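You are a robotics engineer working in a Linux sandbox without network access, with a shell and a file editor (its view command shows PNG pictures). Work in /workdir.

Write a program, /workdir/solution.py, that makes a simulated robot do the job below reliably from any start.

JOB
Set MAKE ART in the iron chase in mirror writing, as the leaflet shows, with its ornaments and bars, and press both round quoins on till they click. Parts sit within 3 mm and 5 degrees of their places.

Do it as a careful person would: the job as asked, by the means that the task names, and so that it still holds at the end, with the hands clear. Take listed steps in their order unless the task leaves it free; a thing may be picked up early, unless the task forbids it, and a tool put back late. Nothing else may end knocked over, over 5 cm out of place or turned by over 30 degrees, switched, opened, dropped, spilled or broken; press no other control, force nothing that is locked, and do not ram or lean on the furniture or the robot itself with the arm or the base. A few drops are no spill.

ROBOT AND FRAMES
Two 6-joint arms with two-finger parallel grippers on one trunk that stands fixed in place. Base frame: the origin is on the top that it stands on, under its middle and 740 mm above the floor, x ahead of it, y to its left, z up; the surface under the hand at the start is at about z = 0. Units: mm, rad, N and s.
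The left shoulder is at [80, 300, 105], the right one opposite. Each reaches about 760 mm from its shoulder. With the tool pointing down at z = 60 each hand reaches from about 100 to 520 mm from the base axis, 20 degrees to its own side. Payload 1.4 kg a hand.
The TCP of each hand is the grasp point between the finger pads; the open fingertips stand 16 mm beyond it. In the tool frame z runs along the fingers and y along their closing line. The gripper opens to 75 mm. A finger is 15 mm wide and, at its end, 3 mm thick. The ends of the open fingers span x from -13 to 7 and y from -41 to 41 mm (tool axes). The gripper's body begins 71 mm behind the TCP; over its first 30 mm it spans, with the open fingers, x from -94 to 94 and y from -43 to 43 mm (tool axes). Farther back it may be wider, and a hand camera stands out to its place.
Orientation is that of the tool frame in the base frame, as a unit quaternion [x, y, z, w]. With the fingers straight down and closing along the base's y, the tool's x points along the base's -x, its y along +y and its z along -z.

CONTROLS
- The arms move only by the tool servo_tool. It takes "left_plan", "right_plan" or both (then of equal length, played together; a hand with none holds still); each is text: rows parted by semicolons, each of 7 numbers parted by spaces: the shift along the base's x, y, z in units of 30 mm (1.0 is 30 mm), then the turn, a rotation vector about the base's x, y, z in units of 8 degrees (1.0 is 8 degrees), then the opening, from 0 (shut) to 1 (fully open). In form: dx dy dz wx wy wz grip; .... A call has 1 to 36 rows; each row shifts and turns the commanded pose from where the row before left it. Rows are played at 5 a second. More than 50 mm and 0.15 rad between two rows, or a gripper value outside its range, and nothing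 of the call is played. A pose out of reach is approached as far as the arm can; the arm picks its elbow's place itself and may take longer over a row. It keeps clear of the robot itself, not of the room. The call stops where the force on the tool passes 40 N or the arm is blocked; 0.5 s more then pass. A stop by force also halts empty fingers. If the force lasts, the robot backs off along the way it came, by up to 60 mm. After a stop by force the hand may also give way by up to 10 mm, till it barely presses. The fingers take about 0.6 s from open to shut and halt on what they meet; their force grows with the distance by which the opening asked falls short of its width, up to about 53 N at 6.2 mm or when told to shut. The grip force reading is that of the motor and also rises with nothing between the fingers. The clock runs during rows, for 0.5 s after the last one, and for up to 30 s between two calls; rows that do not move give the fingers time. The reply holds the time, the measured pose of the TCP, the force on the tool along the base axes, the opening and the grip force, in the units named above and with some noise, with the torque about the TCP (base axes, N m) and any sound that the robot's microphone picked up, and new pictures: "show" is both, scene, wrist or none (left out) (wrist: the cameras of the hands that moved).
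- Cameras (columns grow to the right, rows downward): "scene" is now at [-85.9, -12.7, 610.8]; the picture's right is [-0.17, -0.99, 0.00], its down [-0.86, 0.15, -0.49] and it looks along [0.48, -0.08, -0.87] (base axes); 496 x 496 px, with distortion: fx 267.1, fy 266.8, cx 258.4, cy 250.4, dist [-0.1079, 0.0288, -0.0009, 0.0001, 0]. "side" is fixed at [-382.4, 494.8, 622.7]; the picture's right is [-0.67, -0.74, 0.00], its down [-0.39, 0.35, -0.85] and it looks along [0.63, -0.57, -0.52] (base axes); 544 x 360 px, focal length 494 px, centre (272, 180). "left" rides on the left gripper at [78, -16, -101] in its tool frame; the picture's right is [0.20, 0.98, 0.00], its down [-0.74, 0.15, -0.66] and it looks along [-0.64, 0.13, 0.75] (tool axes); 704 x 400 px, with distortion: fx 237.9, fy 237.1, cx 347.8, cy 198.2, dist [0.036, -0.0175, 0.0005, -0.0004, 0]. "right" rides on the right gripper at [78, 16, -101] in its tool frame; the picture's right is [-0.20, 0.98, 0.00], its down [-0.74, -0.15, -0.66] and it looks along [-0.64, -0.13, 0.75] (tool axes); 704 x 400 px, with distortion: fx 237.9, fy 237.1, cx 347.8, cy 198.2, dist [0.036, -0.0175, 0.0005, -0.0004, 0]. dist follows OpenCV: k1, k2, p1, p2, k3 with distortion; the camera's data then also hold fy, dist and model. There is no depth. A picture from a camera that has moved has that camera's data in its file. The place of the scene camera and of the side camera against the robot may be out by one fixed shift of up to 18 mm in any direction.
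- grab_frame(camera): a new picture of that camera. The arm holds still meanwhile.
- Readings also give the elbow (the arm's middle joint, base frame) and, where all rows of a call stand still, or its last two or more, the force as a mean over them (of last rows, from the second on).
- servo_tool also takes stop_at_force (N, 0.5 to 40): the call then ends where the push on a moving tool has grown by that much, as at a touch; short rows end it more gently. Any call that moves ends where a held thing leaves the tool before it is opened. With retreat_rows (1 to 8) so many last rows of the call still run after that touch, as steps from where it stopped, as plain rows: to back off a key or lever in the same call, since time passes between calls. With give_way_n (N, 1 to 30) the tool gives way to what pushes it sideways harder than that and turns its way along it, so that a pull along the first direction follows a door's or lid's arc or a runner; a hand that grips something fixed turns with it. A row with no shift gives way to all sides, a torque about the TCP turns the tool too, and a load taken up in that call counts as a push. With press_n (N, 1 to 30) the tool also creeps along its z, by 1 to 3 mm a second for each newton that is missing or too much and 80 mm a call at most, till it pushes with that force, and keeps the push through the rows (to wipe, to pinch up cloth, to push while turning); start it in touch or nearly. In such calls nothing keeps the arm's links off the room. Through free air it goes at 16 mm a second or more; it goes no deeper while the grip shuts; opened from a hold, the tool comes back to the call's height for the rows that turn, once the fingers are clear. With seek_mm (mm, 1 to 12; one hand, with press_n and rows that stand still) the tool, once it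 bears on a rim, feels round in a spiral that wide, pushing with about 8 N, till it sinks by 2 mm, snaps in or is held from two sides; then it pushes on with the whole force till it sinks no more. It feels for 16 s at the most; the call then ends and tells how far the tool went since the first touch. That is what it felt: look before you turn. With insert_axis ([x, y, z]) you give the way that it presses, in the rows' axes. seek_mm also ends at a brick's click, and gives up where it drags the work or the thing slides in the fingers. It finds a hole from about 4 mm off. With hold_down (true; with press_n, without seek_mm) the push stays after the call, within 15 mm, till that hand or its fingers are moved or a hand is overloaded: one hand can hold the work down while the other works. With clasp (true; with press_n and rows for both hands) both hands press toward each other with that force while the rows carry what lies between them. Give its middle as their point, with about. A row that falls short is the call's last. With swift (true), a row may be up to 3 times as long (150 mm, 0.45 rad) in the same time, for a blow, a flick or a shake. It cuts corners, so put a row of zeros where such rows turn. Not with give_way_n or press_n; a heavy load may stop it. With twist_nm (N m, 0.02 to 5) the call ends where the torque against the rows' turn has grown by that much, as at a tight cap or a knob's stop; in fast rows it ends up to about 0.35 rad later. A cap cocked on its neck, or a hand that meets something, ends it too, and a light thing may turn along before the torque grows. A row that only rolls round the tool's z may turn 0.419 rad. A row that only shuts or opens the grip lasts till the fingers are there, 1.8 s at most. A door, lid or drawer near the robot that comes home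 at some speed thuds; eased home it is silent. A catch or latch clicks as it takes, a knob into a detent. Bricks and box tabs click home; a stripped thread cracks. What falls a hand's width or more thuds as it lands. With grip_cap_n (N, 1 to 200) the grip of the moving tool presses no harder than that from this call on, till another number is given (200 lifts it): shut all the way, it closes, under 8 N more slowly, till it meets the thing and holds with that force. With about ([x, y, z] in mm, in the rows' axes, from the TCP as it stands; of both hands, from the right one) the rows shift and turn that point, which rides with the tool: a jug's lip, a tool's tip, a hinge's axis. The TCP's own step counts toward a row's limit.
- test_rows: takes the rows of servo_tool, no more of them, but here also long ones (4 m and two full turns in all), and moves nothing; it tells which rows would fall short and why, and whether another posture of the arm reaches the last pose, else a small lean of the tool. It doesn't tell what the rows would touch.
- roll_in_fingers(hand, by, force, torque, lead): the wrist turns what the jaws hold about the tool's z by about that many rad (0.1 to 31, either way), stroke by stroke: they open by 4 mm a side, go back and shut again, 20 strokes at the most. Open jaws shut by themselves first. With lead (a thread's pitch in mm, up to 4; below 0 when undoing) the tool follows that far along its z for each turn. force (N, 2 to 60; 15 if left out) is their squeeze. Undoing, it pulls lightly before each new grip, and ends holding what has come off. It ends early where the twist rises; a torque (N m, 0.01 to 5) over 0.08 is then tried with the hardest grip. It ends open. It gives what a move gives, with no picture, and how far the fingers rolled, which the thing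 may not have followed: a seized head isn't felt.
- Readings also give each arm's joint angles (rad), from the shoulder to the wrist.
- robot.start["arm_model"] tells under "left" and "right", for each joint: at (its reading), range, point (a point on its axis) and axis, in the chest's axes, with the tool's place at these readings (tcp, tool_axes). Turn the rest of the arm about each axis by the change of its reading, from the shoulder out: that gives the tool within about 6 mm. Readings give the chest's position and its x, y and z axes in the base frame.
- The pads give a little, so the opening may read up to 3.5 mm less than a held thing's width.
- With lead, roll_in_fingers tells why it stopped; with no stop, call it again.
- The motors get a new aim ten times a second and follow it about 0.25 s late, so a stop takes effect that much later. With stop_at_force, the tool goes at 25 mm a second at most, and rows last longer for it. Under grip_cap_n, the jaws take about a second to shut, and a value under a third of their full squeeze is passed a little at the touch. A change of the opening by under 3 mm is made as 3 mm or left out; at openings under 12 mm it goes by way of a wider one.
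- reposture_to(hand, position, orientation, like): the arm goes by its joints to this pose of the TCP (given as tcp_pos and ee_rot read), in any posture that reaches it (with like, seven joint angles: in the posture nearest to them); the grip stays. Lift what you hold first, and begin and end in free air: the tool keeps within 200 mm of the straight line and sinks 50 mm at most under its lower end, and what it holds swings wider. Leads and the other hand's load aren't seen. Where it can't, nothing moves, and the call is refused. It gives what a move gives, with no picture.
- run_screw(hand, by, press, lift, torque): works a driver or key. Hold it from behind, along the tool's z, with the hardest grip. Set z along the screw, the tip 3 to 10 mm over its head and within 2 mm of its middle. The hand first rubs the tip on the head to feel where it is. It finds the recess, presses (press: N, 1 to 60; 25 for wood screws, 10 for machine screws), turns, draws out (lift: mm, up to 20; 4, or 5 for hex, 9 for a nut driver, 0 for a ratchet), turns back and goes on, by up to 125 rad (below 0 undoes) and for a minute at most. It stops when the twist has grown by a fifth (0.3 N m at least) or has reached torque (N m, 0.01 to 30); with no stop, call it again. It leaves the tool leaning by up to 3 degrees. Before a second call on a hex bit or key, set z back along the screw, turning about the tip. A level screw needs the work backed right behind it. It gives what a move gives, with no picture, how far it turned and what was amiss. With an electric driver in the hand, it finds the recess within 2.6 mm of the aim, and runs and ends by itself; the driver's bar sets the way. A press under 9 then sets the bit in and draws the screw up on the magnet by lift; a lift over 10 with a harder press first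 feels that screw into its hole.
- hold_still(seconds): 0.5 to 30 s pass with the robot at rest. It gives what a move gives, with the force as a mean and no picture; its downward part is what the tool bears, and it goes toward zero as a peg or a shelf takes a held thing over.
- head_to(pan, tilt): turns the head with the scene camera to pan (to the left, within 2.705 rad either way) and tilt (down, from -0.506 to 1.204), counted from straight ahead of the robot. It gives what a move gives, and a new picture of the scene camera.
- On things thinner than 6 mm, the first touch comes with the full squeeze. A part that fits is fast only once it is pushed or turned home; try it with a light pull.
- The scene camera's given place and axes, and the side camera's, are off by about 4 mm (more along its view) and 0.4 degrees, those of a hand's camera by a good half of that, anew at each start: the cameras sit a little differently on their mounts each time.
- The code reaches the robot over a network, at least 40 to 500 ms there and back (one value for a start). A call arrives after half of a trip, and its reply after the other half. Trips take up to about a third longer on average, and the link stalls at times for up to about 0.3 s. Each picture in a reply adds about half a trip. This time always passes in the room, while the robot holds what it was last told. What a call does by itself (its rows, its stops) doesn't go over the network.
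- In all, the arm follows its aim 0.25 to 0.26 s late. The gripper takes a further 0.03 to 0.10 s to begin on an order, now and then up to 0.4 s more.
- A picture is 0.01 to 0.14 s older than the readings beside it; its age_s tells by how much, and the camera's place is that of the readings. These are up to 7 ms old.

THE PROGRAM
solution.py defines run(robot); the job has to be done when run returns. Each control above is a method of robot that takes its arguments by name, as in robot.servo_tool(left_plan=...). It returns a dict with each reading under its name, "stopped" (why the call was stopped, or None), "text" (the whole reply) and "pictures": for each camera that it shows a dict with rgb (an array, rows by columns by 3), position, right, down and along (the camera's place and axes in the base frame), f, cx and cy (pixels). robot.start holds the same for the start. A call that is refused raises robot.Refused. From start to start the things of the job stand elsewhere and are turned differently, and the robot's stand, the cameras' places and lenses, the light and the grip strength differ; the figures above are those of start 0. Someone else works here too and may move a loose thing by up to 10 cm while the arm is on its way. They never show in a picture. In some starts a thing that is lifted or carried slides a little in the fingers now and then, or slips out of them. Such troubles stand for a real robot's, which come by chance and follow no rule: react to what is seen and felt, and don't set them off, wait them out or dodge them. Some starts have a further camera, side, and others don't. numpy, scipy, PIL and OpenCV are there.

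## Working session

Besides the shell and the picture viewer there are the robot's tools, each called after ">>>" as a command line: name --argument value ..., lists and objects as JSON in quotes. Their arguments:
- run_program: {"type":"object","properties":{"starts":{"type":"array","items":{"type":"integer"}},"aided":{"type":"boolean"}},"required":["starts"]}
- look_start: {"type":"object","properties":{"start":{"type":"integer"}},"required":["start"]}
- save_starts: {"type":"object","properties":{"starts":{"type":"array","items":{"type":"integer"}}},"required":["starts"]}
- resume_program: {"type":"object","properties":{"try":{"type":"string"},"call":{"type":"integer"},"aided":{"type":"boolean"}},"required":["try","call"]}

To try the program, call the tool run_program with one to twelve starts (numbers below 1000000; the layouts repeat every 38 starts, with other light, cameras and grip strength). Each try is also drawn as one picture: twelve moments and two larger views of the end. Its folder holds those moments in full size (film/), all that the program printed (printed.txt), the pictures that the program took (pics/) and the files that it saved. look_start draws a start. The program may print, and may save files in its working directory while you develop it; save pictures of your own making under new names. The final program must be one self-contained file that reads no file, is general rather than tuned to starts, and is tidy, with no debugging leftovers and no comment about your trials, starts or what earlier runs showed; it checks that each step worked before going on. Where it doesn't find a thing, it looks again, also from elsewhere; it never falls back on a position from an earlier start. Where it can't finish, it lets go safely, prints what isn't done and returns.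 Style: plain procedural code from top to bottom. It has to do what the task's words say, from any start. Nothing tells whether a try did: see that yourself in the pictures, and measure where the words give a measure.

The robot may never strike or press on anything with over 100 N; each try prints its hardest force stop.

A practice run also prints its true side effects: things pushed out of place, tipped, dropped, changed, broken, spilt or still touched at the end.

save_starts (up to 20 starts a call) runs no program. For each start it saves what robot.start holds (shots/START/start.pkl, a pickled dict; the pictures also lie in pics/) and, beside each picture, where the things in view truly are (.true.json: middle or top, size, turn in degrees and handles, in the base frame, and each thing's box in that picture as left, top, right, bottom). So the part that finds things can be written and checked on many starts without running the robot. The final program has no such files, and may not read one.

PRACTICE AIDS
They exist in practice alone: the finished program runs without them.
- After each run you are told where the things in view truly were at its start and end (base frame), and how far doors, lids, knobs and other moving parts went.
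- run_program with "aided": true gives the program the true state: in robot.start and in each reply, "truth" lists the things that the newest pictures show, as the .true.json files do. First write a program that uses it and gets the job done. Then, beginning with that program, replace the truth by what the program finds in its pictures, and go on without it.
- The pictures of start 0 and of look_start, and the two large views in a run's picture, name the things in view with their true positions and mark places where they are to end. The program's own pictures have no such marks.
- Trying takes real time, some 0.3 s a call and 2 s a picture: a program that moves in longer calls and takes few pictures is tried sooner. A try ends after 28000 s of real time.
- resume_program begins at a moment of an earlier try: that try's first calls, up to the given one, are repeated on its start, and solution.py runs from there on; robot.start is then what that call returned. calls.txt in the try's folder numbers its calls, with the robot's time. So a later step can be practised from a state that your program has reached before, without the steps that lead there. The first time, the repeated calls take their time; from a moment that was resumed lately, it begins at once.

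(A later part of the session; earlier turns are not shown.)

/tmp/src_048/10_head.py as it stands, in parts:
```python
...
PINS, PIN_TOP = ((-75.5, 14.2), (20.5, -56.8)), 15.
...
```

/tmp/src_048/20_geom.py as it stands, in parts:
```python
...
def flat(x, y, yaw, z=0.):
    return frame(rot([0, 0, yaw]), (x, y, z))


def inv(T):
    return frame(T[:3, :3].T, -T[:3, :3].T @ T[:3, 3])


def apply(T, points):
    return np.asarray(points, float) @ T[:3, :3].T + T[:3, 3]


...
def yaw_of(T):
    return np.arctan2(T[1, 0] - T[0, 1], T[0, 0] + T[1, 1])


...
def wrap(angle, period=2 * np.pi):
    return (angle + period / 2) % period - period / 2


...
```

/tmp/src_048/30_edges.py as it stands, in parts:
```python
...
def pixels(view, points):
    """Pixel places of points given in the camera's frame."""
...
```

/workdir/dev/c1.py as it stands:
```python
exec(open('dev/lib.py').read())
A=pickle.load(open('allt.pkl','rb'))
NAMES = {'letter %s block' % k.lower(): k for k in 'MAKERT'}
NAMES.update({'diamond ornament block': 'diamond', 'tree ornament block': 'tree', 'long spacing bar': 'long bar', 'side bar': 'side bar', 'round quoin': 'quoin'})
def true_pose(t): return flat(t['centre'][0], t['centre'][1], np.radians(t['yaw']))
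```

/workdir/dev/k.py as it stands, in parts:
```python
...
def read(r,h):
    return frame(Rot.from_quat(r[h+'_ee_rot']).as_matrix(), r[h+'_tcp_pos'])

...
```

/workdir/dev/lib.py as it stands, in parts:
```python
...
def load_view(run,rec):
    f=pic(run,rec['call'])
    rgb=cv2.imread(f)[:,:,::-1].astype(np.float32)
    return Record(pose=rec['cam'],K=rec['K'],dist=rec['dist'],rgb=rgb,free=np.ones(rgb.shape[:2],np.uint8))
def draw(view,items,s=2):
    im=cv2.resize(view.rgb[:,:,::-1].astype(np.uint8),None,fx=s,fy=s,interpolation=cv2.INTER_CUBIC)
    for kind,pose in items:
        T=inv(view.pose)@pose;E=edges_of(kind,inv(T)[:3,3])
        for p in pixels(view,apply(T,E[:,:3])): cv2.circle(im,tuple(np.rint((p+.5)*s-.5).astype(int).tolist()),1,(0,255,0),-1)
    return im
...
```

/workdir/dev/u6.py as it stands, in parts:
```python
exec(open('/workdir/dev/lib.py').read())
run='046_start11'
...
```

```bash
cd /workdir; cat > dev/w4.py <<'EOF'
# true against reckoned place of the held quoin, in the chase's frame
exec(open('/workdir/dev/c1.py').read())
import re
for run in sys.argv[1:]:
    V=pickle.load(open(f'runs/{run}/views.pkl','rb')); T=pickle.load(open(f'runs/{run}/truths.pkl','rb'))
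    by={p:t for c,p,t in T}
    print(run)
    for call in sorted({r['call'] for r in V}):
        R=[r for r in V if r['call']==call]
        c=[r for r in R if r['kind']=='chase']; q=[r for r in R if r['kind']=='quoin']
        if not(c and q) or call not in by: continue
        cam_c=inv(c[-1]['cam'])@c[-1]['pose']; cam_q=inv(q[-1]['cam'])@q[-1]['pose']
        rel=inv(cam_c)@cam_q
        m=apply(rel,(0,0,9.5))
        t=by[call]; C=[x for x in t if x['name']=='iron chase']
        if not C: continue
        Cp=flat(*C[0]['centre'][:2],np.radians(C[0]['yaw']))
        if abs(wrap(yaw_of(Cp)-yaw_of(c[-1]['pose'])))>1.5: Cp=Cp@flat(0,0,np.pi)
        Q=[(apply(inv(Cp),x['centre']),x['tilt']) for x in t if x['name']=='round quoin']
        tq,tilt=min(Q,key=lambda x:np.linalg.norm(x[0]-m))
        pin=min(PINS,key=lambda p:np.linalg.norm(m[:2]-p)); o=np.r_[pin,14.5]
        if np.linalg.norm((m-o)[:2])>15: continue
        B=[(apply(inv(Cp),x['centre'])[1].round(1),x['tilt']) for x in t if x['name']=='long spacing bar']
        print(' #%d'%call,'seen',m-o,'true',tq-o,'err',m-tq,'tilt seen %.1f true %d'%(np.degrees(np.arccos(rel[2,2])),tilt),'eye',apply(inv(cam_c),(0,0,0))-o,'sh %.2f %.2f'%(c[-1]['share'],q[-1]['share']),[(float(a),b) for a,b in B if a<0])
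EOF
python3 dev/w4.py 049_start2042 | cut -c1-210 | awk 'NR<45 || NR%3==0'
```

```text
049_start2042
 #126 seen [-1.49 -1.46 31.13] true [ 3.82  4.12 18.5 ] err [-5.31 -5.57 12.63] tilt seen 0.4 true 1 eye [106.1  -17.73 123.66] sh 0.97 0.98 [(-34.9, 0)]
 #127 seen [ 1.45  3.42 17.07] true [ 1.57  1.3  18.5 ] err [-0.12  2.12 -1.43] tilt seen 0.6 true 1 eye [110.15 -12.7  108.28] sh 0.98 0.95 [(-34.9, 0)]
 #128 seen [-0.93  0.78 17.05] true [ 1.48  0.31 19.5 ] err [-2.41  0.47 -2.45] tilt seen 1.1 true 1 eye [108.51 -14.12 107.78] sh 0.99 0.98 [(-34.9, 0)]
 #129 seen [-0.69 -0.04 17.37] true [ 0.4 -0.6 19.5] err [-1.09  0.57 -2.13] tilt seen 1.2 true 1 eye [108.57 -14.32 108.72] sh 1.00 0.93 [(-34.9, 0)]
 #130 seen [-1.75 -0.51 17.77] true [-1.51  0.57 11.5 ] err [-0.25 -1.08  6.27] tilt seen 1.4 true 1 eye [107.63 -14.65 108.92] sh 0.99 0.91 [(-34.9, 0)]
 #131 seen [-7.64 -0.13  7.96] true [-1.42  1.56 15.5 ] err [-6.22 -1.69 -7.54] tilt seen 1.2 true 1 eye [102.28 -16.11  98.22] sh 0.99 0.98 [(-34.9, 0)]
 #132 seen [-3.35  1.58 13.06] true [ 5.73  2.95 18.5 ] err [-9.08 -1.37 -5.44] tilt seen 1.0 true 2 eye [106.27 -13.97 103.99] sh 0.99 0.98 [(-34.9, 0)]
 #133 seen [ 3.59  2.55 16.09] true [ 3.48  0.13 17.5 ] err [ 0.12  2.42 -1.41] tilt seen 0.7 true 2 eye [110.92 -12.33 109.92] sh 1.00 0.91 [(-34.9, 0)]
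 #134 seen [ 1.13  0.16 15.45] true [ 2.39 -0.78 17.5 ] err [-1.26  0.93 -2.05] tilt seen 1.1 true 2 eye [109.13 -13.65 108.41] sh 1.00 0.86 [(-34.9, 0)]
 #135 seen [-0.26 -0.87 15.46] true [-2.59 -0.34 12.5 ] err [ 2.33 -0.53  2.96] tilt seen 1.2 true 1 eye [108.35 -14.61 107.65] sh 0.99 0.98 [(-34.9, 0)]
 #136 seen [-5.17 -0.88 10.61] true [-0.42  1.48 14.5 ] err [-4.75 -2.35 -3.89] tilt seen 1.3 true 1 eye [104.23 -15.02 101.73] sh 1.00 0.84 [(-34.9, 0)]
 #137 seen [-2.86  0.84 12.91] true [ 6.81  3.86 18.5 ] err [-9.67 -3.02 -5.59] tilt seen 0.9 true 3 eye [106.03 -13.74 104.88] sh 0.99 0.95 [(-34.9, 0)]
 #138 seen [ 4.29  3.56 16.64] true [ 3.56  1.13 19.5 ] err [ 0.73  2.43 -2.86] tilt seen 1.2 true 2 eye [110.91 -11.24 110.98] sh 1.00 0.93 [(-34.9, 0)]
 #139 seen [ 1.15  0.55 17.16] true [ 0.4 -0.6 20.5] err [ 0.76  1.15 -3.34] tilt seen 1.4 true 2 eye [108.86 -12.85 110.32] sh 1.00 0.98 [(-34.9, 0)]
 #140 seen [-2.42 -1.26 18.25] true [ 2.57  1.22 20.5 ] err [-4.99 -2.47 -2.25] tilt seen 1.7 true 2 eye [106.58 -14.34 110.12] sh 0.99 0.98 [(-34.9, 0)]
 #141 seen [ 0.31  0.67 17.88] true [ 2.48  0.22 13.5 ] err [-2.17  0.45  4.38] tilt seen 1.3 true 3 eye [108.27 -13.   111.14] sh 0.99 0.95 [(-34.9, 0)]
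 #142 seen [-0.4   0.24 11.17] true [ 2.48  0.22 15.5 ] err [-2.88  0.02 -4.33] tilt seen 1.2 true 2 eye [106.72 -13.92 105.49] sh 1.00 0.93 [(-34.9, 0)]
 #143 seen [-0.26  0.23 13.29] true [ 6.46 -0.13 18.5 ] err [-6.72  0.36 -5.21] tilt seen 1.4 true 1 eye [107.37 -13.18 107.12] sh 1.00 0.84 [(-34.9, 0)]
 #144 seen [ 4.12 -0.67 15.93] true [ 3.39 -0.86 18.5 ] err [ 0.73  0.2  -2.57] tilt seen 0.6 true 1 eye [113.03 -14.92 108.08] sh 0.99 0.95 [(-34.9, 0)]
 #145 seen [ 0.97 -0.81 16.25] true [ 4.56  1.04 18.5 ] err [-3.59 -1.85 -2.25] tilt seen 1.1 true 1 eye [111.04 -15.53 106.81] sh 1.00 0.93 [(-34.9, 0)]
 #146 seen [ 1.22  0.57 16.17] true [ 3.56  1.13 13.5 ] err [-2.34 -0.56  2.67] tilt seen 0.9 true 1 eye [111.16 -14.88 106.67] sh 0.98 0.91 [(-34.9, 0)]
 #147 seen [ 1.04  0.94 11.49] true [ 4.56  1.04 15.5 ] err [-3.52 -0.1  -4.01] tilt seen 0.6 true 1 eye [110.34 -15.27 102.92] sh 1.00 0.96 [(-34.9, 0)]
 #148 seen [ 1.4   1.3  13.56] true [ 4.65  2.04 20.5 ] err [-3.24 -0.73 -6.94] tilt seen 0.6 true 1 eye [111.02 -14.76 104.59] sh 0.99 0.93 [(-34.9, 0)]
 #149 seen [ 1.69  1.58 18.35] true [ 2.57  1.22 20.5 ] err [-0.88  0.36 -2.15] tilt seen 0.9 true 0 eye [111.93 -13.97 108.7 ] sh 1.00 0.93 [(-34.9, 0)]
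 #150 seen [-0.06  0.72 18.61] true [ 2.57  1.22 13.5 ] err [-2.63 -0.49  5.11] tilt seen 1.3 true 1 eye [110.62 -14.53 108.47] sh 1.00 0.91 [(-34.9, 0)]
 #151 seen [-0.16  1.02 11.44] true [ 2.57  1.22 18.5 ] err [-2.73 -0.2  -7.06] tilt seen 0.6 true 1 eye [109.62 -15.36 102.33] sh 1.00 0.91 [(-34.9, 0)]
 #152 seen [-0.19  0.81 16.79] true [ 2.57  1.22 18.5 ] err [-2.75 -0.4  -1.71] tilt seen 0.8 true 1 eye [110.3  -14.74 106.83] sh 1.00 0.89 [(-34.9, 0)]
 #153 seen [-0.34  1.1  16.68] true [ 3.3  -1.86 16.5 ] err [-3.64  2.96  0.18] tilt seen 0.8 true 1 eye [110.16 -14.42 106.84] sh 1.00 0.87 [(-34.9, 0)]
 #154 seen [ 0.07 -1.68 14.4 ] true [ 3.39 -0.86 13.5 ] err [-3.32 -0.82  0.9 ] tilt seen 1.1 true 1 eye [110.27 -16.08 105.15] sh 0.99 0.84 [(-34.9, 0)]
 #155 seen [ 0.58 -0.87 11.33] true [ 2.39 -0.78 22.5 ] err [ -1.81  -0.1  -11.17] tilt seen 0.7 true 1 eye [110.42 -15.73 102.78] sh 1.00 0.89 [(-34.9, 0)]
 #156 seen [-0.27 -1.3  19.8 ] true [ 3.39 -0.86 22.5 ] err [-3.66 -0.44 -2.7 ] tilt seen 1.5 true 1 eye [110.55 -15.56 110.07] sh 0.99 0.91 [(-34.9, 0)]
 #157 seen [-0.1  -0.98 19.72] true [ 3.48  0.13 13.5 ] err [-3.58 -1.11  6.22] tilt seen 1.3 true 2 eye [110.73 -15.56 110.03] sh 1.00 0.89 [(-34.9, 0)]
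 #158 seen [ 0.47 -0.22 11.13] true [ 3.48  0.13 14.5 ] err [-3.01 -0.36 -3.37] tilt seen 0.2 true 2 eye [109.35 -16.03 103.54] sh 0.99 0.93 [(-34.9, 0)]
 #159 seen [ 1.21  0.01 12.05] true [ 5.64  1.95 18.5 ] err [-4.43 -1.94 -6.45] tilt seen 0.3 true 2 eye [110.02 -15.72 104.33] sh 1.00 0.89 [(-34.9, 0)]
 #160 seen [ 2.97  1.5  15.76] true [ 3.56  1.13 18.5 ] err [-0.59  0.37 -2.74] tilt seen 0.2 true 1 eye [111.94 -13.88 107.72] sh 1.00 0.89 [(-34.9, 0)]
 #161 seen [ 1.16  0.72 15.87] true [ 2.48  0.22 18.5 ] err [-1.32  0.5  -2.63] tilt seen 0.5 true 1 eye [110.71 -14.35 107.13] sh 0.99 0.87 [(-34.9, 0)]
 #162 seen [-0.19 -0.38 16.03] true [ 2.48  0.22 13.5 ] err [-2.67 -0.6   2.53] tilt seen 0.9 true 1 eye [109.8  -14.95 106.54] sh 0.99 0.91 [(-34.9, 0)]
 #163 seen [-0.22  0.04 11.5 ] true [ 2.48  0.22 17.5 ] err [-2.7  -0.18 -6.  ] tilt seen 0.5 true 1 eye [109.4  -14.98 102.6 ] sh 1.00 0.91 [(-34.9, 0)]
 #164 seen [-0.47 -0.31 15.62] true [ 3.82  4.12 16.5 ] err [-4.3  -4.43 -0.88] tilt seen 1.0 true 1 eye [109.67 -14.79 106.02] sh 0.99 0.87 [(-34.9, 0)]
 #165 seen [ 1.46  3.67 14.69] true [ 0.57  1.39 16.5 ] err [ 0.89  2.28 -1.81] tilt seen 0.3 true 1 eye [111.24 -12.8  105.28] sh 0.98 0.89 [(-34.9, 0)]
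 #166 seen [-2.33  1.06 14.66] true [-2.41  1.65 13.5 ] err [ 0.08 -0.59  1.16] tilt seen 1.2 true 0 eye [108.77 -13.65 103.71] sh 0.99 0.93 [(-34.9, 0)]
 #167 seen [-5.16  1.45 11.53] true [-2.24  3.64 16.5 ] err [-2.92 -2.19 -4.97] tilt seen 1.2 true 0 eye [105.85 -14.24 100.38] sh 0.98 0.80 [(-34.9, 0)]
 #168 seen [-4.98  3.83 14.69] true [ 4.47  0.04 19.5 ] err [-9.45  3.79 -4.81] tilt seen 1.6 true 2 eye [106.81 -12.07 102.81] sh 0.99 0.93 [(-34.9, 0)]
 #169 seen [ 2.17 -0.36 17.51] true [ 2.3  -1.77 20.5 ] err [-0.14  1.41 -2.99] tilt seen 2.0 true 2 eye [111.38 -13.15 109.43] sh 1.00 0.96 [(-34.9, 0)]
 #172 seen [-0.86 -1.34 11.41] true [ 1.4  -0.69 15.5 ] err [-2.26 -0.65 -4.09] tilt seen 1.6 true 2 eye [108.18 -14.75 103.55] sh 1.00 0.91 [(-34.9, 0)]
 #175 seen [ 2.23  1.51 21.01] true [ 2.48  0.22 23.5 ] err [-0.25  1.3  -2.49] tilt seen 1.7 true 2 eye [112.02 -11.97 112.86] sh 0.99 0.96 [(-34.9, 0)]
 #178 seen [ 0.36  0.6  11.24] true [ 3.56  1.13 16.5 ] err [-3.21 -0.52 -5.26] tilt seen 1.3 true 2 eye [109.23 -13.67 103.97] sh 1.00 0.96 [(-34.9, 0)]
 #181 seen [ 0.39  0.32 16.89] true [ 3.48  0.13 18.5 ] err [-3.08  0.19 -1.61] tilt seen 1.8 true 3 eye [110.37 -12.9  108.38] sh 1.00 0.93 [(-34.9, 0)]
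 #184 seen [-1.42 -0.44 11.24] true [-63.86  45.17  -4.5 ] err [ 62.44 -45.61  15.74] tilt seen 1.6 true 0 eye [107.8  -14.27 103.32] sh 1.00 0.89 [(-34.9, 0)]
 #196 seen [-1.07 -0.93 19.61] true [-1.59 -0.43 20.5 ] err [ 0.52 -0.5  -0.89] tilt seen 1.5 true 5 eye [122.84 -15.16  87.68] sh 0.95 0.72 [(-34.9, 0)]
 #199 seen [-0.04 -0.05  1.42] true [0.49 0.39 1.5 ] err [-0.53 -0.44 -0.08] tilt seen 2.7 true 2 eye [120.84 -16.29  72.47] sh 0.96 0.73 [(-34.9, 0)]
 #204 seen [ 1.33  2.53 17.62] true [-0.39 -0.17 20.5 ] err [ 1.72  2.7  -2.88] tilt seen 0.5 true 1 eye [ 16.85 121.28  98.11] sh 0.95 0.94 [(-34.9, 0)]
 #207 seen [ 0.31  0.21 21.77] true [-0.39 -0.17  1.5 ] err [ 0.7   0.38 20.27] tilt seen 1.0 true 2 eye [ 15.38 119.67 101.04] sh 0.96 0.96 [(-34.9, 0)]
```

```bash
cd /workdir; sed -i 's/by={p:t for c,p,t in T}/by={p:t for c,p,t in T[::-1]}/' dev/w4.py; python3 dev/w4.py 049_start2042 | cut -c1-150 | awk 'NR<14 || NR>56';  python3 dev/w4.py 049_start2080 049_start2118 049_start2156 049_start142 049_start79 | cut -c1-150; sed -n 103,238p src/30_edges.py
```

```text
049_start2042
 #126 seen [-1.49 -1.46 31.13] true [ 0.31 -1.6  33.5 ] err [-1.8   0.14 -2.37] tilt seen 0.4 true 1 eye [106.1  -17.73 123.66] sh 0.97 0.98 [(-34.9, 
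 #127 seen [ 1.45  3.42 17.07] true [ 3.82  4.12 18.5 ] err [-2.37 -0.7  -1.43] tilt seen 0.6 true 1 eye [110.15 -12.7  108.28] sh 0.98 0.95 [(-34.9, 
 #128 seen [-0.93  0.78 17.05] true [ 1.57  1.3  18.5 ] err [-2.5  -0.52 -1.45] tilt seen 1.1 true 1 eye [108.51 -14.12 107.78] sh 0.99 0.98 [(-34.9, 
 #129 seen [-0.69 -0.04 17.37] true [ 1.48  0.31 19.5 ] err [-2.18 -0.34 -2.13] tilt seen 1.2 true 1 eye [108.57 -14.32 108.72] sh 1.00 0.93 [(-34.9, 
 #130 seen [-1.75 -0.51 17.77] true [ 0.4 -0.6 19.5] err [-2.15  0.1  -1.73] tilt seen 1.4 true 1 eye [107.63 -14.65 108.92] sh 0.99 0.91 [(-34.9, 0)]
 #131 seen [-7.64 -0.13  7.96] true [-5.58 -0.08 10.5 ] err [-2.07 -0.05 -2.54] tilt seen 1.2 true 0 eye [102.28 -16.11  98.22] sh 0.99 0.98 [(-34.9, 
 #132 seen [-3.35  1.58 13.06] true [-1.42  1.56 15.5 ] err [-1.93  0.01 -2.44] tilt seen 1.0 true 1 eye [106.27 -13.97 103.99] sh 0.99 0.98 [(-34.9, 
 #133 seen [ 3.59  2.55 16.09] true [ 5.73  2.95 18.5 ] err [-2.14 -0.39 -2.41] tilt seen 0.7 true 2 eye [110.92 -12.33 109.92] sh 1.00 0.91 [(-34.9, 
 #134 seen [ 1.13  0.16 15.45] true [ 3.48  0.13 17.5 ] err [-2.34  0.02 -2.05] tilt seen 1.1 true 2 eye [109.13 -13.65 108.41] sh 1.00 0.86 [(-34.9, 
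 #135 seen [-0.26 -0.87 15.46] true [ 2.39 -0.78 17.5 ] err [-2.65 -0.1  -2.04] tilt seen 1.2 true 2 eye [108.35 -14.61 107.65] sh 0.99 0.98 [(-34.9, 
 #136 seen [-5.17 -0.88 10.61] true [-3.59 -0.25 12.5 ] err [-1.58 -0.62 -1.89] tilt seen 1.3 true 1 eye [104.23 -15.02 101.73] sh 1.00 0.84 [(-34.9, 
 #137 seen [-2.86  0.84 12.91] true [-0.42  1.48 15.5 ] err [-2.43 -0.64 -2.59] tilt seen 0.9 true 1 eye [106.03 -13.74 104.88] sh 0.99 0.95 [(-34.9, 
 #181 seen [ 0.39  0.32 16.89] true [ 3.48  0.13 19.5 ] err [-3.08  0.19 -2.61] tilt seen 1.8 true 2 eye [110.37 -12.9  108.38] sh 1.00 0.93 [(-34.9, 
 #182 seen [ 0.4  -0.55 16.6 ] true [ 3.48  0.13 18.5 ] err [-3.07 -0.68 -1.9 ] tilt seen 2.0 true 3 eye [110.29 -13.36 108.05] sh 1.00 0.89 [(-34.9, 
 #183 seen [-0.22  0.8  17.45] true [ 2.57  1.22 19.5 ] err [-2.79 -0.42 -2.05] tilt seen 1.6 true 2 eye [109.69 -12.83 108.63] sh 1.00 0.91 [(-34.9, 
 #184 seen [-1.42 -0.44 11.24] true [ 1.48  0.31 13.5 ] err [-2.9  -0.74 -2.26] tilt seen 1.6 true 3 eye [107.8  -14.27 103.32] sh 1.00 0.89 [(-34.9, 
 #194 seen [ 0.95 -0.3  30.98] true [ 2.48  0.22 31.5 ] err [-1.53 -0.52 -0.52] tilt seen 0.3 true 3 eye [124.44 -14.77 100.66] sh 1.00 0.80 [(-34.9, 
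 #195 seen [ 1.43  2.33 18.23] true [ 2.74  3.21 18.5 ] err [-1.31 -0.88 -0.27] tilt seen 0.1 true 3 eye [124.88 -12.96  87.52] sh 0.98 0.89 [(-34.9, 
 #196 seen [-1.07 -0.93 19.61] true [-0.6  -0.52 20.5 ] err [-0.48 -0.41 -0.89] tilt seen 1.5 true 4 eye [122.84 -15.16  87.68] sh 0.95 0.72 [(-34.9, 
 #197 seen [-2.41 -1.08 20.25] true [-1.59 -0.43 20.5 ] err [-0.82 -0.65 -0.25] tilt seen 1.9 true 5 eye [122.01 -15.51  87.52] sh 0.93 0.76 [(-34.9, 
 #198 seen [-0.14 -0.05  1.27] true [0.49 0.39 1.5 ] err [-0.63 -0.44 -0.23] tilt seen 1.8 true 3 eye [121.35 -15.86  71.93] sh 0.98 0.82 [(-34.9, 0)]
 #199 seen [-0.04 -0.05  1.42] true [0.49 0.39 1.5 ] err [-0.53 -0.44 -0.08] tilt seen 2.7 true 2 eye [120.84 -16.29  72.47] sh 0.96 0.73 [(-34.9, 0)]
 #200 seen [ 0.14 -0.06  1.4 ] true [0.49 0.39 1.5 ] err [-0.35 -0.46 -0.1 ] tilt seen 2.9 true 2 eye [121.29 -16.    72.11] sh 0.97 0.73 [(-34.9, 0)]
 #203 seen [ 0.95  4.71 29.31] true [ 1.13  5.72 30.5 ] err [-0.18 -1.01 -1.19] tilt seen 0.8 true 1 eye [ 15.53 122.6  110.81] sh 0.98 0.91 [(-34.9, 
 #204 seen [ 1.33  2.53 17.62] true [ 1.95  3.64 18.5 ] err [-0.62 -1.11 -0.88] tilt seen 0.5 true 0 eye [ 16.85 121.28  98.11] sh 0.95 0.94 [(-34.9, 
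 #205 seen [-0.69 -1.38 19.82] true [-0.39 -0.17 20.5 ] err [-0.3  -1.21 -0.68] tilt seen 1.3 true 1 eye [ 14.83 118.78  98.3 ] sh 0.96 0.94 [(-34.9, 
 #206 seen [ 0.15 -0.17 21.2 ] true [ 0.69  0.74 22.5 ] err [-0.55 -0.91 -1.3 ] tilt seen 1.1 true 1 eye [ 15.41 119.44 100.24] sh 0.97 0.98 [(-34.9, 
 #207 seen [ 0.31  0.21 21.77] true [ 0.78  1.74 22.5 ] err [-0.48 -1.53 -0.73] tilt seen 1.0 true 1 eye [ 15.38 119.67 101.04] sh 0.96 0.96 [(-34.9, 
 #208 seen [-0.63 -1.07  0.58] true [-0.39 -0.17  1.5 ] err [-0.24 -0.91 -0.92] tilt seen 1.5 true 2 eye [ 12.43 116.22  83.48] sh 0.99 0.81 [(-34.9, 
 #209 seen [-0.44 -0.89  0.95] true [-0.39 -0.17  1.5 ] err [-0.05 -0.72 -0.55] tilt seen 1.7 true 2 eye [ 12.28 116.23  84.3 ] sh 0.99 0.81 [(-34.9, 
049_start2080
 #120 seen [ 3.49 -1.16 29.5 ] true [ 3.39 -0.86 30.5 ] err [ 0.1  -0.29 -1.  ] tilt seen 0.7 true 1 eye [112.66 -16.55 119.98] sh 1.00 0.91 [(-34.9, 
 #121 seen [ 0.06  1.49 16.29] true [ 0.66  2.39 16.5 ] err [-0.6  -0.89 -0.21] tilt seen 1.2 true 1 eye [110.04 -13.86 105.91] sh 1.00 0.95 [(-34.9, 
 #122 seen [-1.54 -0.58 15.53] true [-0.6  -0.52 16.5 ] err [-0.94 -0.06 -0.97] tilt seen 1.7 true 1 eye [109.19 -14.21 105.02] sh 0.99 0.98 [(-34.9, 
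 #123 seen [-0.73 -0.    0.49] true [0.49 0.39 1.5 ] err [-1.22 -0.4  -1.01] tilt seen 0.9 true 1 eye [108.34 -15.03  92.28] sh 0.99 0.60 [(-34.9, 0)]
 #124 seen [-1.28 -0.11  0.32] true [0.49 0.39 1.5 ] err [-1.77 -0.5  -1.18] tilt seen 2.2 true 1 eye [107.96 -15.24  92.57] sh 0.99 0.74 [(-34.9, 0)]
 #127 seen [ 5.02  1.18 29.23] true [ 4.85  2.38 29.5 ] err [ 0.17 -1.2  -0.27] tilt seen 1.6 true 1 eye [ 18.54 117.95 104.65] sh 1.00 0.93 [(-34.9, 
 #128 seen [ 0.71  2.63 14.08] true [ 0.96  3.73 14.5 ] err [-0.25 -1.1  -0.42] tilt seen 1.3 true 3 eye [ 18.19 121.31  85.92] sh 1.00 0.93 [(-34.9, 
 #129 seen [ 0.29  0.4  11.59] true [ 0.78  1.74 12.5 ] err [-0.49 -1.33 -0.91] tilt seen 1.7 true 4 eye [ 17.31 120.07  82.09] sh 1.00 0.73 [(-34.9, 
 #130 seen [1.61 1.67 9.19] true [1.87 2.64 9.5 ] err [-0.26 -0.98 -0.31] tilt seen 3.3 true 4 eye [ 18.41 120.63  79.69] sh 1.00 0.86 [(-34.9, 0)]
 #131 seen [ 0.45 -0.39  7.61] true [0.69 0.74 8.5 ] err [-0.25 -1.13 -0.89] tilt seen 4.3 true 4 eye [ 17.82 119.36  77.04] sh 0.99 0.87 [(-34.9, 0)]
 #132 seen [-0.35 -0.26  1.13] true [-0.3   0.83  1.5 ] err [-0.05 -1.09 -0.37] tilt seen 3.8 true 4 eye [ 16.88 118.84  71.82] sh 0.99 0.77 [(-34.9, 
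 #133 seen [-0.43 -0.51  1.13] true [-0.3   0.83  1.5 ] err [-0.13 -1.34 -0.37] tilt seen 3.8 true 4 eye [ 16.66 118.66  71.87] sh 1.00 0.73 [(-34.9, 
049_start2118
 #121 seen [ 1.45 -0.5  31.41] true [ 2.48  0.22 32.5 ] err [-1.03 -0.72 -1.09] tilt seen 1.1 true 1 eye [106.39 -14.85 120.6 ] sh 1.00 1.00 [(-34.9, 
 #122 seen [-0.17 -1.14 17.82] true [ 0.4 -0.6 18.5] err [-0.56 -0.54 -0.68] tilt seen 1.4 true 1 eye [104.   -17.34 107.94] sh 1.00 1.00 [(-34.9, 0)]
 #123 seen [-1.12 -0.57 17.33] true [-0.6  -0.52 18.5 ] err [-0.52 -0.05 -1.17] tilt seen 1.8 true 2 eye [103.39 -17.32 107.02] sh 0.99 0.98 [(-34.9, 
 #124 seen [-1.34 -1.09 16.84] true [-0.6  -0.52 17.5 ] err [-0.74 -0.57 -0.66] tilt seen 1.7 true 2 eye [103.33 -17.57 106.7 ] sh 1.00 0.98 [(-34.9, 
 #125 seen [-0.54 -0.36  0.6 ] true [0.49 0.39 1.5 ] err [-1.03 -0.75 -0.9 ] tilt seen 2.1 true 2 eye [102.04 -18.35  92.37] sh 1.00 0.91 [(-34.9, 0)]
 #126 seen [-0.76 -0.38  0.55] true [0.49 0.39 1.5 ] err [-1.25 -0.77 -0.95] tilt seen 2.1 true 2 eye [101.8  -18.42  92.51] sh 1.00 0.81 [(-34.9, 0)]
 #130 seen [ 1.35  3.2  28.21] true [ 2.04  4.64 29.5 ] err [-0.69 -1.44 -1.29] tilt seen 0.5 true 1 eye [ 15.4  117.68 100.58] sh 0.94 0.95 [(-34.9, 
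 #131 seen [ 1.31  1.12 16.57] true [ 1.87  2.64 17.5 ] err [-0.56 -1.53 -0.93] tilt seen 0.9 true 1 eye [ 16.9  116.47  87.32] sh 0.97 0.95 [(-34.9, 
 #132 seen [-0.31 -0.51 16.67] true [ 0.78  1.74 17.5 ] err [-1.1  -2.25 -0.83] tilt seen 1.4 true 2 eye [ 15.46 115.34  86.63] sh 0.95 0.95 [(-34.9, 
 #133 seen [-2.13 -1.52 16.47] true [-1.38 -0.08 17.5 ] err [-0.74 -1.44 -1.03] tilt seen 2.0 true 2 eye [ 14.58 114.58  85.74] sh 0.94 0.93 [(-34.9, 
 #134 seen [ 0.06 -0.96 15.6 ] true [ 0.69  0.74 16.5 ] err [-0.63 -1.7  -0.9 ] tilt seen 1.5 true 2 eye [ 15.86 115.1   85.31] sh 0.94 0.91 [(-34.9, 
 #135 seen [-0.61 -1.56  0.16] true [-0.3   0.83  1.5 ] err [-0.31 -2.38 -1.34] tilt seen 0.4 true 1 eye [ 14.32 113.54  71.86] sh 0.97 0.79 [(-34.9, 
 #136 seen [-0.61 -1.93  0.15] true [-0.39 -0.17  1.5 ] err [-0.22 -1.76 -1.35] tilt seen 0.3 true 1 eye [ 14.29 113.27  71.79] sh 0.96 0.72 [(-34.9, 
049_start2156
 #124 seen [ 2.74  0.35 30.47] true [ 3.56  1.13 31.5 ] err [-0.82 -0.77 -1.03] tilt seen 0.8 true 2 eye [115.55 -15.1  107.6 ] sh 1.00 0.98 [(-34.9, 
 #125 seen [ 1.92  1.81 16.05] true [ 3.65  2.12 17.5 ] err [-1.73 -0.31 -1.45] tilt seen 0.2 true 1 eye [116.11 -13.59  91.4 ] sh 1.00 0.93 [(-34.9, 
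 #126 seen [-0.55  0.1  16.1 ] true [ 0.49  0.39 17.5 ] err [-1.04 -0.3  -1.4 ] tilt seen 0.9 true 0 eye [114.38 -14.84  90.38] sh 1.00 0.93 [(-34.9, 
 #127 seen [-1.12 -0.25 15.57] true [ 0.49  0.39 16.5 ] err [-1.61 -0.64 -0.93] tilt seen 1.1 true 0 eye [114.09 -15.1   89.64] sh 1.00 0.95 [(-34.9, 
 #128 seen [-1.36  0.05  0.27] true [0.49 0.39 1.5 ] err [-1.85 -0.34 -1.23] tilt seen 0.4 true 1 eye [112.44 -15.96  76.28] sh 1.00 0.86 [(-34.9, 0)]
 #129 seen [-1.62 -0.06  0.36] true [-0.51  0.48  1.5 ] err [-1.11 -0.54 -1.14] tilt seen 0.4 true 1 eye [112.23 -15.91  76.19] sh 0.99 0.82 [(-34.9, 
 #130 seen [-2.05 -0.03  0.33] true [-0.51  0.48  1.5 ] err [-1.54 -0.51 -1.17] tilt seen 0.6 true 1 eye [111.55 -16.64  76.43] sh 0.99 0.80 [(-34.9, 
 #137 seen [ 3.04  4.41 29.68] true [ 3.04  4.55 30.5 ] err [-0.   -0.14 -0.82] tilt seen 1.1 true 1 eye [ 17.79 108.87 123.09] sh 0.95 0.95 [(-34.9, 
 #138 seen [ 1.8   3.33 14.31] true [ 1.95  3.64 15.5 ] err [-0.15 -0.31 -1.19] tilt seen 0.2 true 1 eye [ 17.31 109.9  105.67] sh 0.92 0.89 [(-34.9, 
 #139 seen [-0.47 -0.72 13.57] true [-0.39 -0.17 14.5 ] err [-0.08 -0.55 -0.93] tilt seen 1.2 true 1 eye [ 15.78 107.57 103.37] sh 0.95 0.95 [(-34.9, 
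 #140 seen [-0.34 -0.29  0.39] true [-0.3   0.83  1.5 ] err [-0.04 -1.12 -1.11] tilt seen 0.4 true 0 eye [ 15.05 106.73  91.92] sh 0.96 0.75 [(-34.9, 
 #141 seen [-0.4  -0.4   0.47] true [-0.3   0.83  1.5 ] err [-0.1  -1.22 -1.03] tilt seen 0.4 true 0 eye [ 14.88 106.62  91.96] sh 0.96 0.80 [(-34.9, 
 #142 seen [-0.48 -0.6   0.47] true [-0.3   0.83  1.5 ] err [-0.18 -1.43 -1.03] tilt seen 0.6 true 1 eye [ 15.02 106.67  91.7 ] sh 0.94 0.80 [(-34.9, 
049_start142
 #121 seen [ 2.02  0.93 31.26] true [ 2.57  1.22 31.5 ] err [-0.54 -0.29 -0.24] tilt seen 0.9 true 1 eye [113.3  -17.12 120.67] sh 1.00 0.93 [(-34.9, 
 #122 seen [-0.58 -1.19 18.35] true [ 0.4 -0.6 19.5] err [-0.98 -0.59 -1.15] tilt seen 1.0 true 0 eye [110.04 -20.02 108.55] sh 0.99 0.93 [(-34.9, 0)]
 #123 seen [-1.05 -0.32 17.86] true [-0.51  0.48 18.5 ] err [-0.54 -0.8  -0.64] tilt seen 1.4 true 1 eye [109.92 -19.73 107.88] sh 1.00 0.91 [(-34.9, 
 #124 seen [-1.22 -0.18 15.3 ] true [-0.51  0.48 16.5 ] err [-0.71 -0.66 -1.2 ] tilt seen 1.5 true 1 eye [109.96 -19.6  105.48] sh 1.00 0.95 [(-34.9, 
 #125 seen [-0.73 -0.15  0.45] true [0.49 0.39 1.5 ] err [-1.22 -0.54 -1.05] tilt seen 1.9 true 2 eye [108.58 -20.81  92.64] sh 0.96 0.73 [(-34.9, 0)]
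 #126 seen [-1.23 -0.49  0.45] true [-0.51  0.48  1.5 ] err [-0.72 -0.97 -1.05] tilt seen 2.0 true 2 eye [107.93 -21.21  92.88] sh 0.94 0.77 [(-34.9, 
 #130 seen [ 2.62  2.87 29.8 ] true [ 2.95  3.55 30.5 ] err [-0.32 -0.69 -0.7 ] tilt seen 1.8 true 1 eye [ 20.11 123.33 102.84] sh 1.00 0.98 [(-34.9, 
 #131 seen [ 1.61  2.02 13.98] true [ 1.95  3.64 14.5 ] err [-0.35 -1.62 -0.52] tilt seen 0.5 true 3 eye [ 19.97 125.02  82.66] sh 0.99 1.00 [(-34.9, 
 #132 seen [-0.84 -0.58 15.18] true [-0.3   0.83 15.5 ] err [-0.54 -1.41 -0.32] tilt seen 1.1 true 4 eye [ 17.92 122.87  82.  ] sh 1.00 0.98 [(-34.9, 
 #133 seen [ 0.78  0.82 14.74] true [ 0.78  1.74 15.5 ] err [-0.   -0.91 -0.76] tilt seen 0.5 true 3 eye [ 19.85 123.62  82.14] sh 1.00 1.00 [(-34.9, 
 #134 seen [ 1.26  1.01 13.2 ] true [ 0.78  1.74 13.5 ] err [ 0.48 -0.73 -0.3 ] tilt seen 0.6 true 3 eye [ 19.89 124.16  80.57] sh 0.99 0.98 [(-34.9, 
 #135 seen [-0.48 -0.75  1.16] true [-0.3   0.83  1.5 ] err [-0.18 -1.58 -0.34] tilt seen 0.4 true 3 eye [ 17.47 121.68  70.09] sh 0.99 0.65 [(-34.9, 
 #136 seen [-0.45 -0.72  1.12] true [-0.39 -0.17  1.5 ] err [-0.06 -0.55 -0.38] tilt seen 0.3 true 3 eye [ 17.76 121.67  70.01] sh 1.00 0.62 [(-34.9, 
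049_start79
 #138 seen [-0.84  0.47 32.22] true [-2.28 -1.26 30.5 ] err [1.44 1.73 1.72] tilt seen 1.6 true 2 eye [ 58.99 -18.73 158.41] sh 0.77 0.94 [(-35.1, 0)]
 #139 seen [-3.1  -1.66 12.89] true [-3.27 -1.36 14.5 ] err [ 0.17 -0.3  -1.61] tilt seen 1.1 true 2 eye [ 53.44 -23.23 140.01] sh 0.94 0.88 [(-35.1, 
 #140 seen [-2.35 -0.2  10.81] true [-2.38 -0.26 12.5 ] err [ 0.03  0.07 -1.69] tilt seen 1.6 true 3 eye [ 53.82 -22.6  137.98] sh 0.92 0.82 [(-35.1, 
 #141 seen [-2.03  0.52 10.49] true [-2.49  0.73 12.5 ] err [ 0.45 -0.21 -2.01] tilt seen 1.9 true 3 eye [ 53.77 -22.42 137.76] sh 0.91 0.82 [(-35.1, 
 #142 seen [-1.24  1.71  9.47] true [-1.6   1.83 10.5 ] err [ 0.36 -0.12 -1.03] tilt seen 2.4 true 3 eye [ 54.17 -22.13 136.67] sh 0.89 0.85 [(-35.1, 
 #143 seen [-0.27 -1.17 -0.08] true [-0.29 -1.05  1.5 ] err [ 0.02 -0.12 -1.58] tilt seen 0.9 true 2 eye [ 54.26 -21.32 128.06] sh 0.90 0.85 [(-35.1, 
 #144 seen [1.09 0.16 1.87] true [-0.29 -1.05  1.5 ] err [1.38 1.21 0.37] tilt seen 1.0 true 2 eye [ 55.47 -19.9  130.21] sh 0.75 0.85 [(-35.1, 0)]
 #147 seen [-1.06 -4.12 31.86] true [-1.98 -4.6  31.5 ] err [0.92 0.48 0.36] tilt seen 3.7 true 2 eye [ -19.95 -108.39  122.19] sh 0.96 0.90 [(-35.1, 
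 #148 seen [-1.33 -3.6  15.23] true [-2.08 -3.61 15.5 ] err [ 0.75  0.01 -0.27] tilt seen 0.5 true 2 eye [ -21.34 -113.53   98.44] sh 0.94 0.83 [(-35.
 #149 seen [-0.15 -1.53 15.18] true [-1.3  -1.51 15.5 ] err [ 1.15 -0.01 -0.32] tilt seen 0.5 true 3 eye [ -20.62 -112.13   97.05] sh 0.93 0.93 [(-35.
 #150 seen [ 0.71 -0.23 14.72] true [-0.41 -0.41 14.5 ] err [1.12 0.19 0.22] tilt seen 1.1 true 3 eye [ -19.87 -111.27   95.63] sh 0.93 0.85 [(-35.1, 
 #151 seen [-0.05 -0.65  6.53] true [-0.3  -1.41  6.5 ] err [0.25 0.76 0.03] tilt seen 0.2 true 2 eye [ -19.67 -110.57   89.46] sh 0.90 0.90 [(-35.1, 
 #152 seen [-0.1  -0.57  6.47] true [-0.3  -1.41  6.5 ] err [ 0.2   0.84 -0.03] tilt seen 0.2 true 2 eye [ -19.74 -110.57   89.42] sh 0.92 0.85 [(-35.
 #153 seen [ 0.28 -0.37 17.7 ] true [-0.41 -0.41 17.5 ] err [0.69 0.04 0.2 ] tilt seen 1.3 true 3 eye [ -20.41 -111.72   98.11] sh 0.93 0.95 [(-35.1, 
 #154 seen [ 0.1  -0.59 17.72] true [-0.41 -0.41 17.5 ] err [ 0.51 -0.18  0.22] tilt seen 1.2 true 3 eye [ -20.42 -111.76   98.22] sh 0.93 0.93 [(-35.
 #155 seen [ 0.38 -0.02 17.41] true [-0.41 -0.41 17.5 ] err [ 0.79  0.4  -0.09] tilt seen 1.4 true 3 eye [ -20.11 -111.31   97.37] sh 0.93 0.93 [(-35.
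 #156 seen [ 0.67  0.55 16.62] true [-0.51  0.58 16.5 ] err [ 1.19 -0.03  0.12] tilt seen 1.5 true 4 eye [ -19.9  -110.83   96.08] sh 0.93 0.90 [(-35.
 #157 seen [-0.23 -0.94  6.78] true [-1.4  -0.52  6.5 ] err [ 1.17 -0.42  0.28] tilt seen 0.1 true 2 eye [ -19.58 -110.75   88.97] sh 0.93 0.93 [(-35.
 #158 seen [-0.27 -0.77  6.73] true [-1.4  -0.52  6.5 ] err [ 1.14 -0.25  0.23] tilt seen 0.2 true 2 eye [ -19.63 -110.79   88.8 ] sh 0.92 0.93 [(-35.
 #159 seen [-0.71 -1.95 14.12] true [-1.3  -1.51 13.5 ] err [ 0.59 -0.43  0.62] tilt seen 0.4 true 3 eye [ -20.66 -112.52   95.06] sh 0.92 0.88 [(-35.
 #160 seen [-1.76 -4.01 15.24] true [-3.08 -3.71 15.5 ] err [ 1.32 -0.3  -0.26] tilt seen 0.5 true 3 eye [ -21.72 -114.48   96.15] sh 0.95 0.85 [(-35.
 #161 seen [-0.78 -1.99 16.03] true [-1.3  -1.51 15.5 ] err [ 0.52 -0.48  0.53] tilt seen 0.5 true 3 eye [ -21.51 -112.94   95.71] sh 0.96 0.90 [(-35.
 #162 seen [-0.14 -0.71 14.46] true [-0.41 -0.41 13.5 ] err [ 0.27 -0.29  0.96] tilt seen 1.2 true 4 eye [ -21.07 -112.06   93.11] sh 0.94 0.88 [(-35.
 #163 seen [-0.56 -2.7  11.  ] true [-1.3  -1.51 10.5 ] err [ 0.73 -1.19  0.5 ] tilt seen 0.9 true 3 eye [ -21.71 -113.42   90.03] sh 0.93 0.97 [(-35.
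 #164 seen [-0.05 -1.08  2.47] true [-0.41 -0.41  1.5 ] err [ 0.36 -0.66  0.97] tilt seen 0.6 true 3 eye [ -20.97 -111.46   81.92] sh 0.93 0.80 [(-35.
 #165 seen [ 0.02 -0.9   2.48] true [-0.41 -0.41  1.5 ] err [ 0.43 -0.49  0.98] tilt seen 0.5 true 3 eye [ -20.59 -111.35   82.11] sh 0.92 0.83 [(-35.
def mask_gripper(view, mount, opening):
    """Marks the gripper's own pixels as not free."""
    hulls = [np.array([(x, y, z) for x, z in ((11, -58), (-60, -58), (11, -150), (-60, -150)) for y in (-45, 45)])]
    for side in (-1, 1):
        tip = np.vstack([FINGER[1:6], [(6.5, 0, -12.5), (-29, 0, -12.5), (-29, 5, -12.5)]])
        root = np.array([(6.5, 0, -12.5), (6.5, 7.5, -12.5), (-29, 0, -12.5), (8, 26, -52), (8, 26, -75),
                         (8, 0, -75), (-70, 0, -58), (-60, 26, -75)])
        hulls += [p * (1, side, 1) + (0, side * opening / 2, 0) for p in (tip, root)]
    for hull in hulls:
        uv = np.rint(pixels(view, apply(inv(mount), hull))).astype(np.int32)
        cv2.fillConvexPoly(view.free, cv2.convexHull(uv), 0)
    view.free = cv2.erode(view.free, np.ones((5, 5), np.uint8))


def probe_edges(view, pose, edges, reach):
    """For each edge point: how a twist of the pose moves it across its edge, and the contrast along that way."""
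    points = edges[:, :3]
    uv = pixels(view, apply(pose, points))
    tangent = pixels(view, apply(pose, points + edges[:, 3:])) - uv
    tangent /= np.linalg.norm(tangent, axis=1, keepdims=True) + 1e-9
    normal = tangent[:, ::-1] * (1, -1)
    steps = np.diag([1e-2] * 3 + [1e-4] * 3)
    slopes = np.stack([((pixels(view, apply(nudged(pose, s), points)) - uv) * normal).sum(1) / s.sum()
                       for s in steps], 1)
    across = np.arange(-reach - 3, reach + 3.01, .5)
    grid = uv[:, None] + across[None, :, None] * normal[:, None]
    colours = np.mean([sample(view.rgb, grid + s * tangent[:, None], cv2.INTER_CUBIC)
                       for s in (-1.5, -.5, .5, 1.5)], 0)
    inside = ((grid > 4) & (grid < np.array(view.free.shape[::-1]) - 5)).all(2)
    free = (sample(view.free, grid, cv2.INTER_NEAREST) > 0) & inside & (apply(pose, points)[:, 2:] > 20)
    change = 2 * np.linalg.norm(gaussian_filter1d(colours, 1.6, axis=1, order=1), axis=2)
    contrast = free * change / (np.linalg.norm(gaussian_filter1d(colours, 3, axis=1), axis=2) + 40)
    return slopes, across[6:-6], contrast[:, 6:-6], free[:, 6:-6]


def fit_edges(view, guess, doubt, visible):
    """Fits a pose in the camera's frame. doubt is the covariance of the guess; visible(pose) gives the edges."""
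    scales = np.linalg.cholesky(doubt + 1e-12 * np.eye(6))
    u, random = np.zeros(6), np.random.default_rng(0)
    failed = Record(pose=guess, twist=np.zeros(6), doubt=doubt, share=0., count=0, expected=0)
    for spread in (1, .4, .15):
        pose = nudged(guess, scales @ u)
        edges = visible(pose)
        if len(edges) < 8:
            return failed
        slopes, _, _, free = probe_edges(view, pose, edges, 4)
        if free.any(1).sum() < 8:
            return failed
        reach = 3 * spread * np.percentile(np.linalg.norm(slopes @ scales, axis=1)[free.any(1)], 80)
        if reach < 2:
            break
        reach = int(np.clip(reach, 4, 70))
        slopes, across, contrast, free = probe_edges(view, pose, edges, reach)
        used = free.any(1)
        A, contrast, free = slopes[used] @ scales, contrast[used], free[used]
        peaks = np.clip((contrast * (contrast >= maximum_filter1d(contrast, 5, axis=1)) - .008) / .04, 0, 1)
        mean, cov = np.zeros(6), np.eye(6) * spread ** 2
        for _ in range(9):
            tries = np.vstack([mean, random.multivariate_normal(mean, cov, 2000)])
            blur = max(2., .4 * np.sqrt(np.median(((A @ cov) * A).sum(1))))
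            reward = np.where(free, np.minimum(gaussian_filter1d(peaks, blur, axis=1) * blur * 2.507, 1), .3)
            cell = np.clip(np.rint((tries @ A.T + reach) * 2).astype(int), 0, len(across) - 1)
            score = reward[np.arange(len(A)), cell].sum(1) - .5 * ((tries + u) ** 2).sum(1)
            best = tries[np.argsort(-score)[:50]]
            mean, cov = best[:16].mean(0), 1.3 * np.cov(best.T) + 1e-8 * np.eye(6)
        u = u + mean
    for reach, noise in ((4, 1.5), (3, 1.), (2, .6), (2, .4)):
        pose = nudged(guess, scales @ u)
        edges = visible(pose)
        if len(edges) < 8:
            return failed
        slopes, across, contrast, free = probe_edges(view, pose, edges, reach)
        A, middle = slopes @ scales, contrast[:, 1:-1]
        is_peak = (middle > contrast[:, :-2]) & (middle >= contrast[:, 2:]) & free[:, :-2] & free[:, 2:]
        merit = is_peak * np.minimum(middle, .08) * np.exp(-(across[1:-1] / reach) ** 2)
        k, i = merit.argmax(1) + 1, np.arange(len(A))
        before, peak, after = contrast[i, k - 1], contrast[i, k], contrast[i, k + 1]
        found = across[k] + np.clip(.25 * (before - after) / np.minimum(before - 2 * peak + after, -1e-9), -1, 1)
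        trust, step = np.clip((peak - .008) / .04, 0, 1) * (merit.max(1) > 0), np.zeros(6)
        for _ in range(5):
            weight = trust / (1 + ((found - A @ step) / noise) ** 2) ** 2
            information = (A.T * weight) @ A + np.eye(6)
            step = np.linalg.solve(information, (A.T * weight) @ found - u)
        u = u + step
    count = int(((np.abs(found - A @ step) < 1) & (trust > .1)).sum())
    expected = free[:, len(across) // 2].sum()
    return Record(pose=nudged(guess, scales @ u), twist=scales @ u, count=count, expected=expected,
                  doubt=scales @ np.linalg.inv(information) @ scales.T, share=count / max(1, expected))


def overhang(view, kind, pose, covers):
    """How far along its length a bar lies from that pose, going by where the colour of its top ends."""
    half, top, eye = SIZE[kind][0] / 2, SIZE[kind][2], apply(inv(pose), view.pose[:3, 3])
    along, shifts = np.arange(-half - 35, half + 36), np.arange(-30, 31)
    points = np.c_[along, 0 * along, 0 * along + top]
    uv = pixels(view, apply(inv(view.pose) @ pose, points))[None]
    shown = (sample(view.free, uv, cv2.INTER_NEAREST)[0] > 0) & ~hidden(eye, points, covers)
    logs, middle = np.log(sample(view.rgb, uv)[0] + 10), shown & (np.abs(along) < .7 * half)
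    if middle.sum() < 10:
        return 0
    own = np.median(logs[middle & (logs.sum(1) >= np.percentile(logs[middle].sum(1), 70))], 0)
    alike = np.linalg.norm(np.diff(logs - own), axis=1) < .2
    shown &= logs.max(1) > own.max() - .6
    enter = along - shifts[:, None]
    leave = enter + (along - eye[0]) * top / (eye[2] - top)
    past = (np.minimum(enter, leave) > half) | (np.maximum(enter, leave) < -half)
    wrong = (shown & np.where(alike, past, np.abs(enter) < half)).sum(1) + .1 * np.abs(shifts)
    return shifts[wrong.argmin()] if wrong[shifts == 0] - wrong.min() > 2.5 else 0


def fit_thing(view, kind, guess, doubt, covers=(), held=False, plain=False):
    """Fits a thing's pose in the base frame; covers are boxes in the frame of the guess that may hide it."""
    to_camera = inv(view.pose) @ guess

    def visible(pose):
        edges = edges_of(kind, inv(pose)[:3, 3], plain)
        if kind == 'chase':
            return edges[~hidden(inv(pose)[:3, 3], edges[:, :3], covers)]
        return edges[~hidden(inv(to_camera)[:3, 3], apply(inv(to_camera) @ pose, edges[:, :3]), covers)]

    fit = fit_edges(view, to_camera, doubt, visible)
    if kind in LENGTHWISE and not held:
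        moved = [(into @ inv(to_camera) @ fit.pose, low, high) for into, low, high in covers]
        along = overhang(view, kind, view.pose @ fit.pose, moved)
        if along: trace('say', None, 'OVERHANG', kind, along, fit.share)  #D
        if along:
            other = fit_edges(view, to_camera @ shift(fit.twist[0] + along, 0, 0), doubt, visible)
            fit = other if other.share > fit.share else fit
    fit.pose = view.pose @ fit.pose
    return fit


def spread_of(*sigmas):
    return np.diag(np.square(sigmas))
```

```bash
cd /workdir; python3 - <<'EOF'
exec(open('dev/lib.py').read())
ims=[]
for run,call in (('049_start2042',128),('049_start2042',142),('049_start2042',196),('049_start2080',None),('049_start2118',None),('049_start142',None)):
    V=pickle.load(open(f'runs/{run}/views.pkl','rb'))
    both=sorted({r['call'] for r in V if r['kind']=='quoin'}&{r['call'] for r in V if r['kind']=='chase'})
    call=call or [c for c in both if c>100][1]
    r=[r for r in V if r['call']==call and r['kind']=='quoin'][-1]
    view=load_view(run,r); T=inv(view.pose)@r['pose']
    u,v=np.rint(pixels(view,apply(T,np.array([[0,0,9.5]])))[0]).astype(int)
    s=6; im=draw(view,[('quoin',r['pose'])],s)[(v-42)*s:(v+42)*s,(u-42)*s:(u+42)*s]
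    ims.append(cv2.putText(np.ascontiguousarray(im),f'{run[9:]} {call}',(5,20),0,.7,(0,0,255),2))
cv2.imwrite('v/a.png',np.vstack([np.hstack(ims[:3]),np.hstack(ims[3:])]))
EOF
```

```text
(no output)
```

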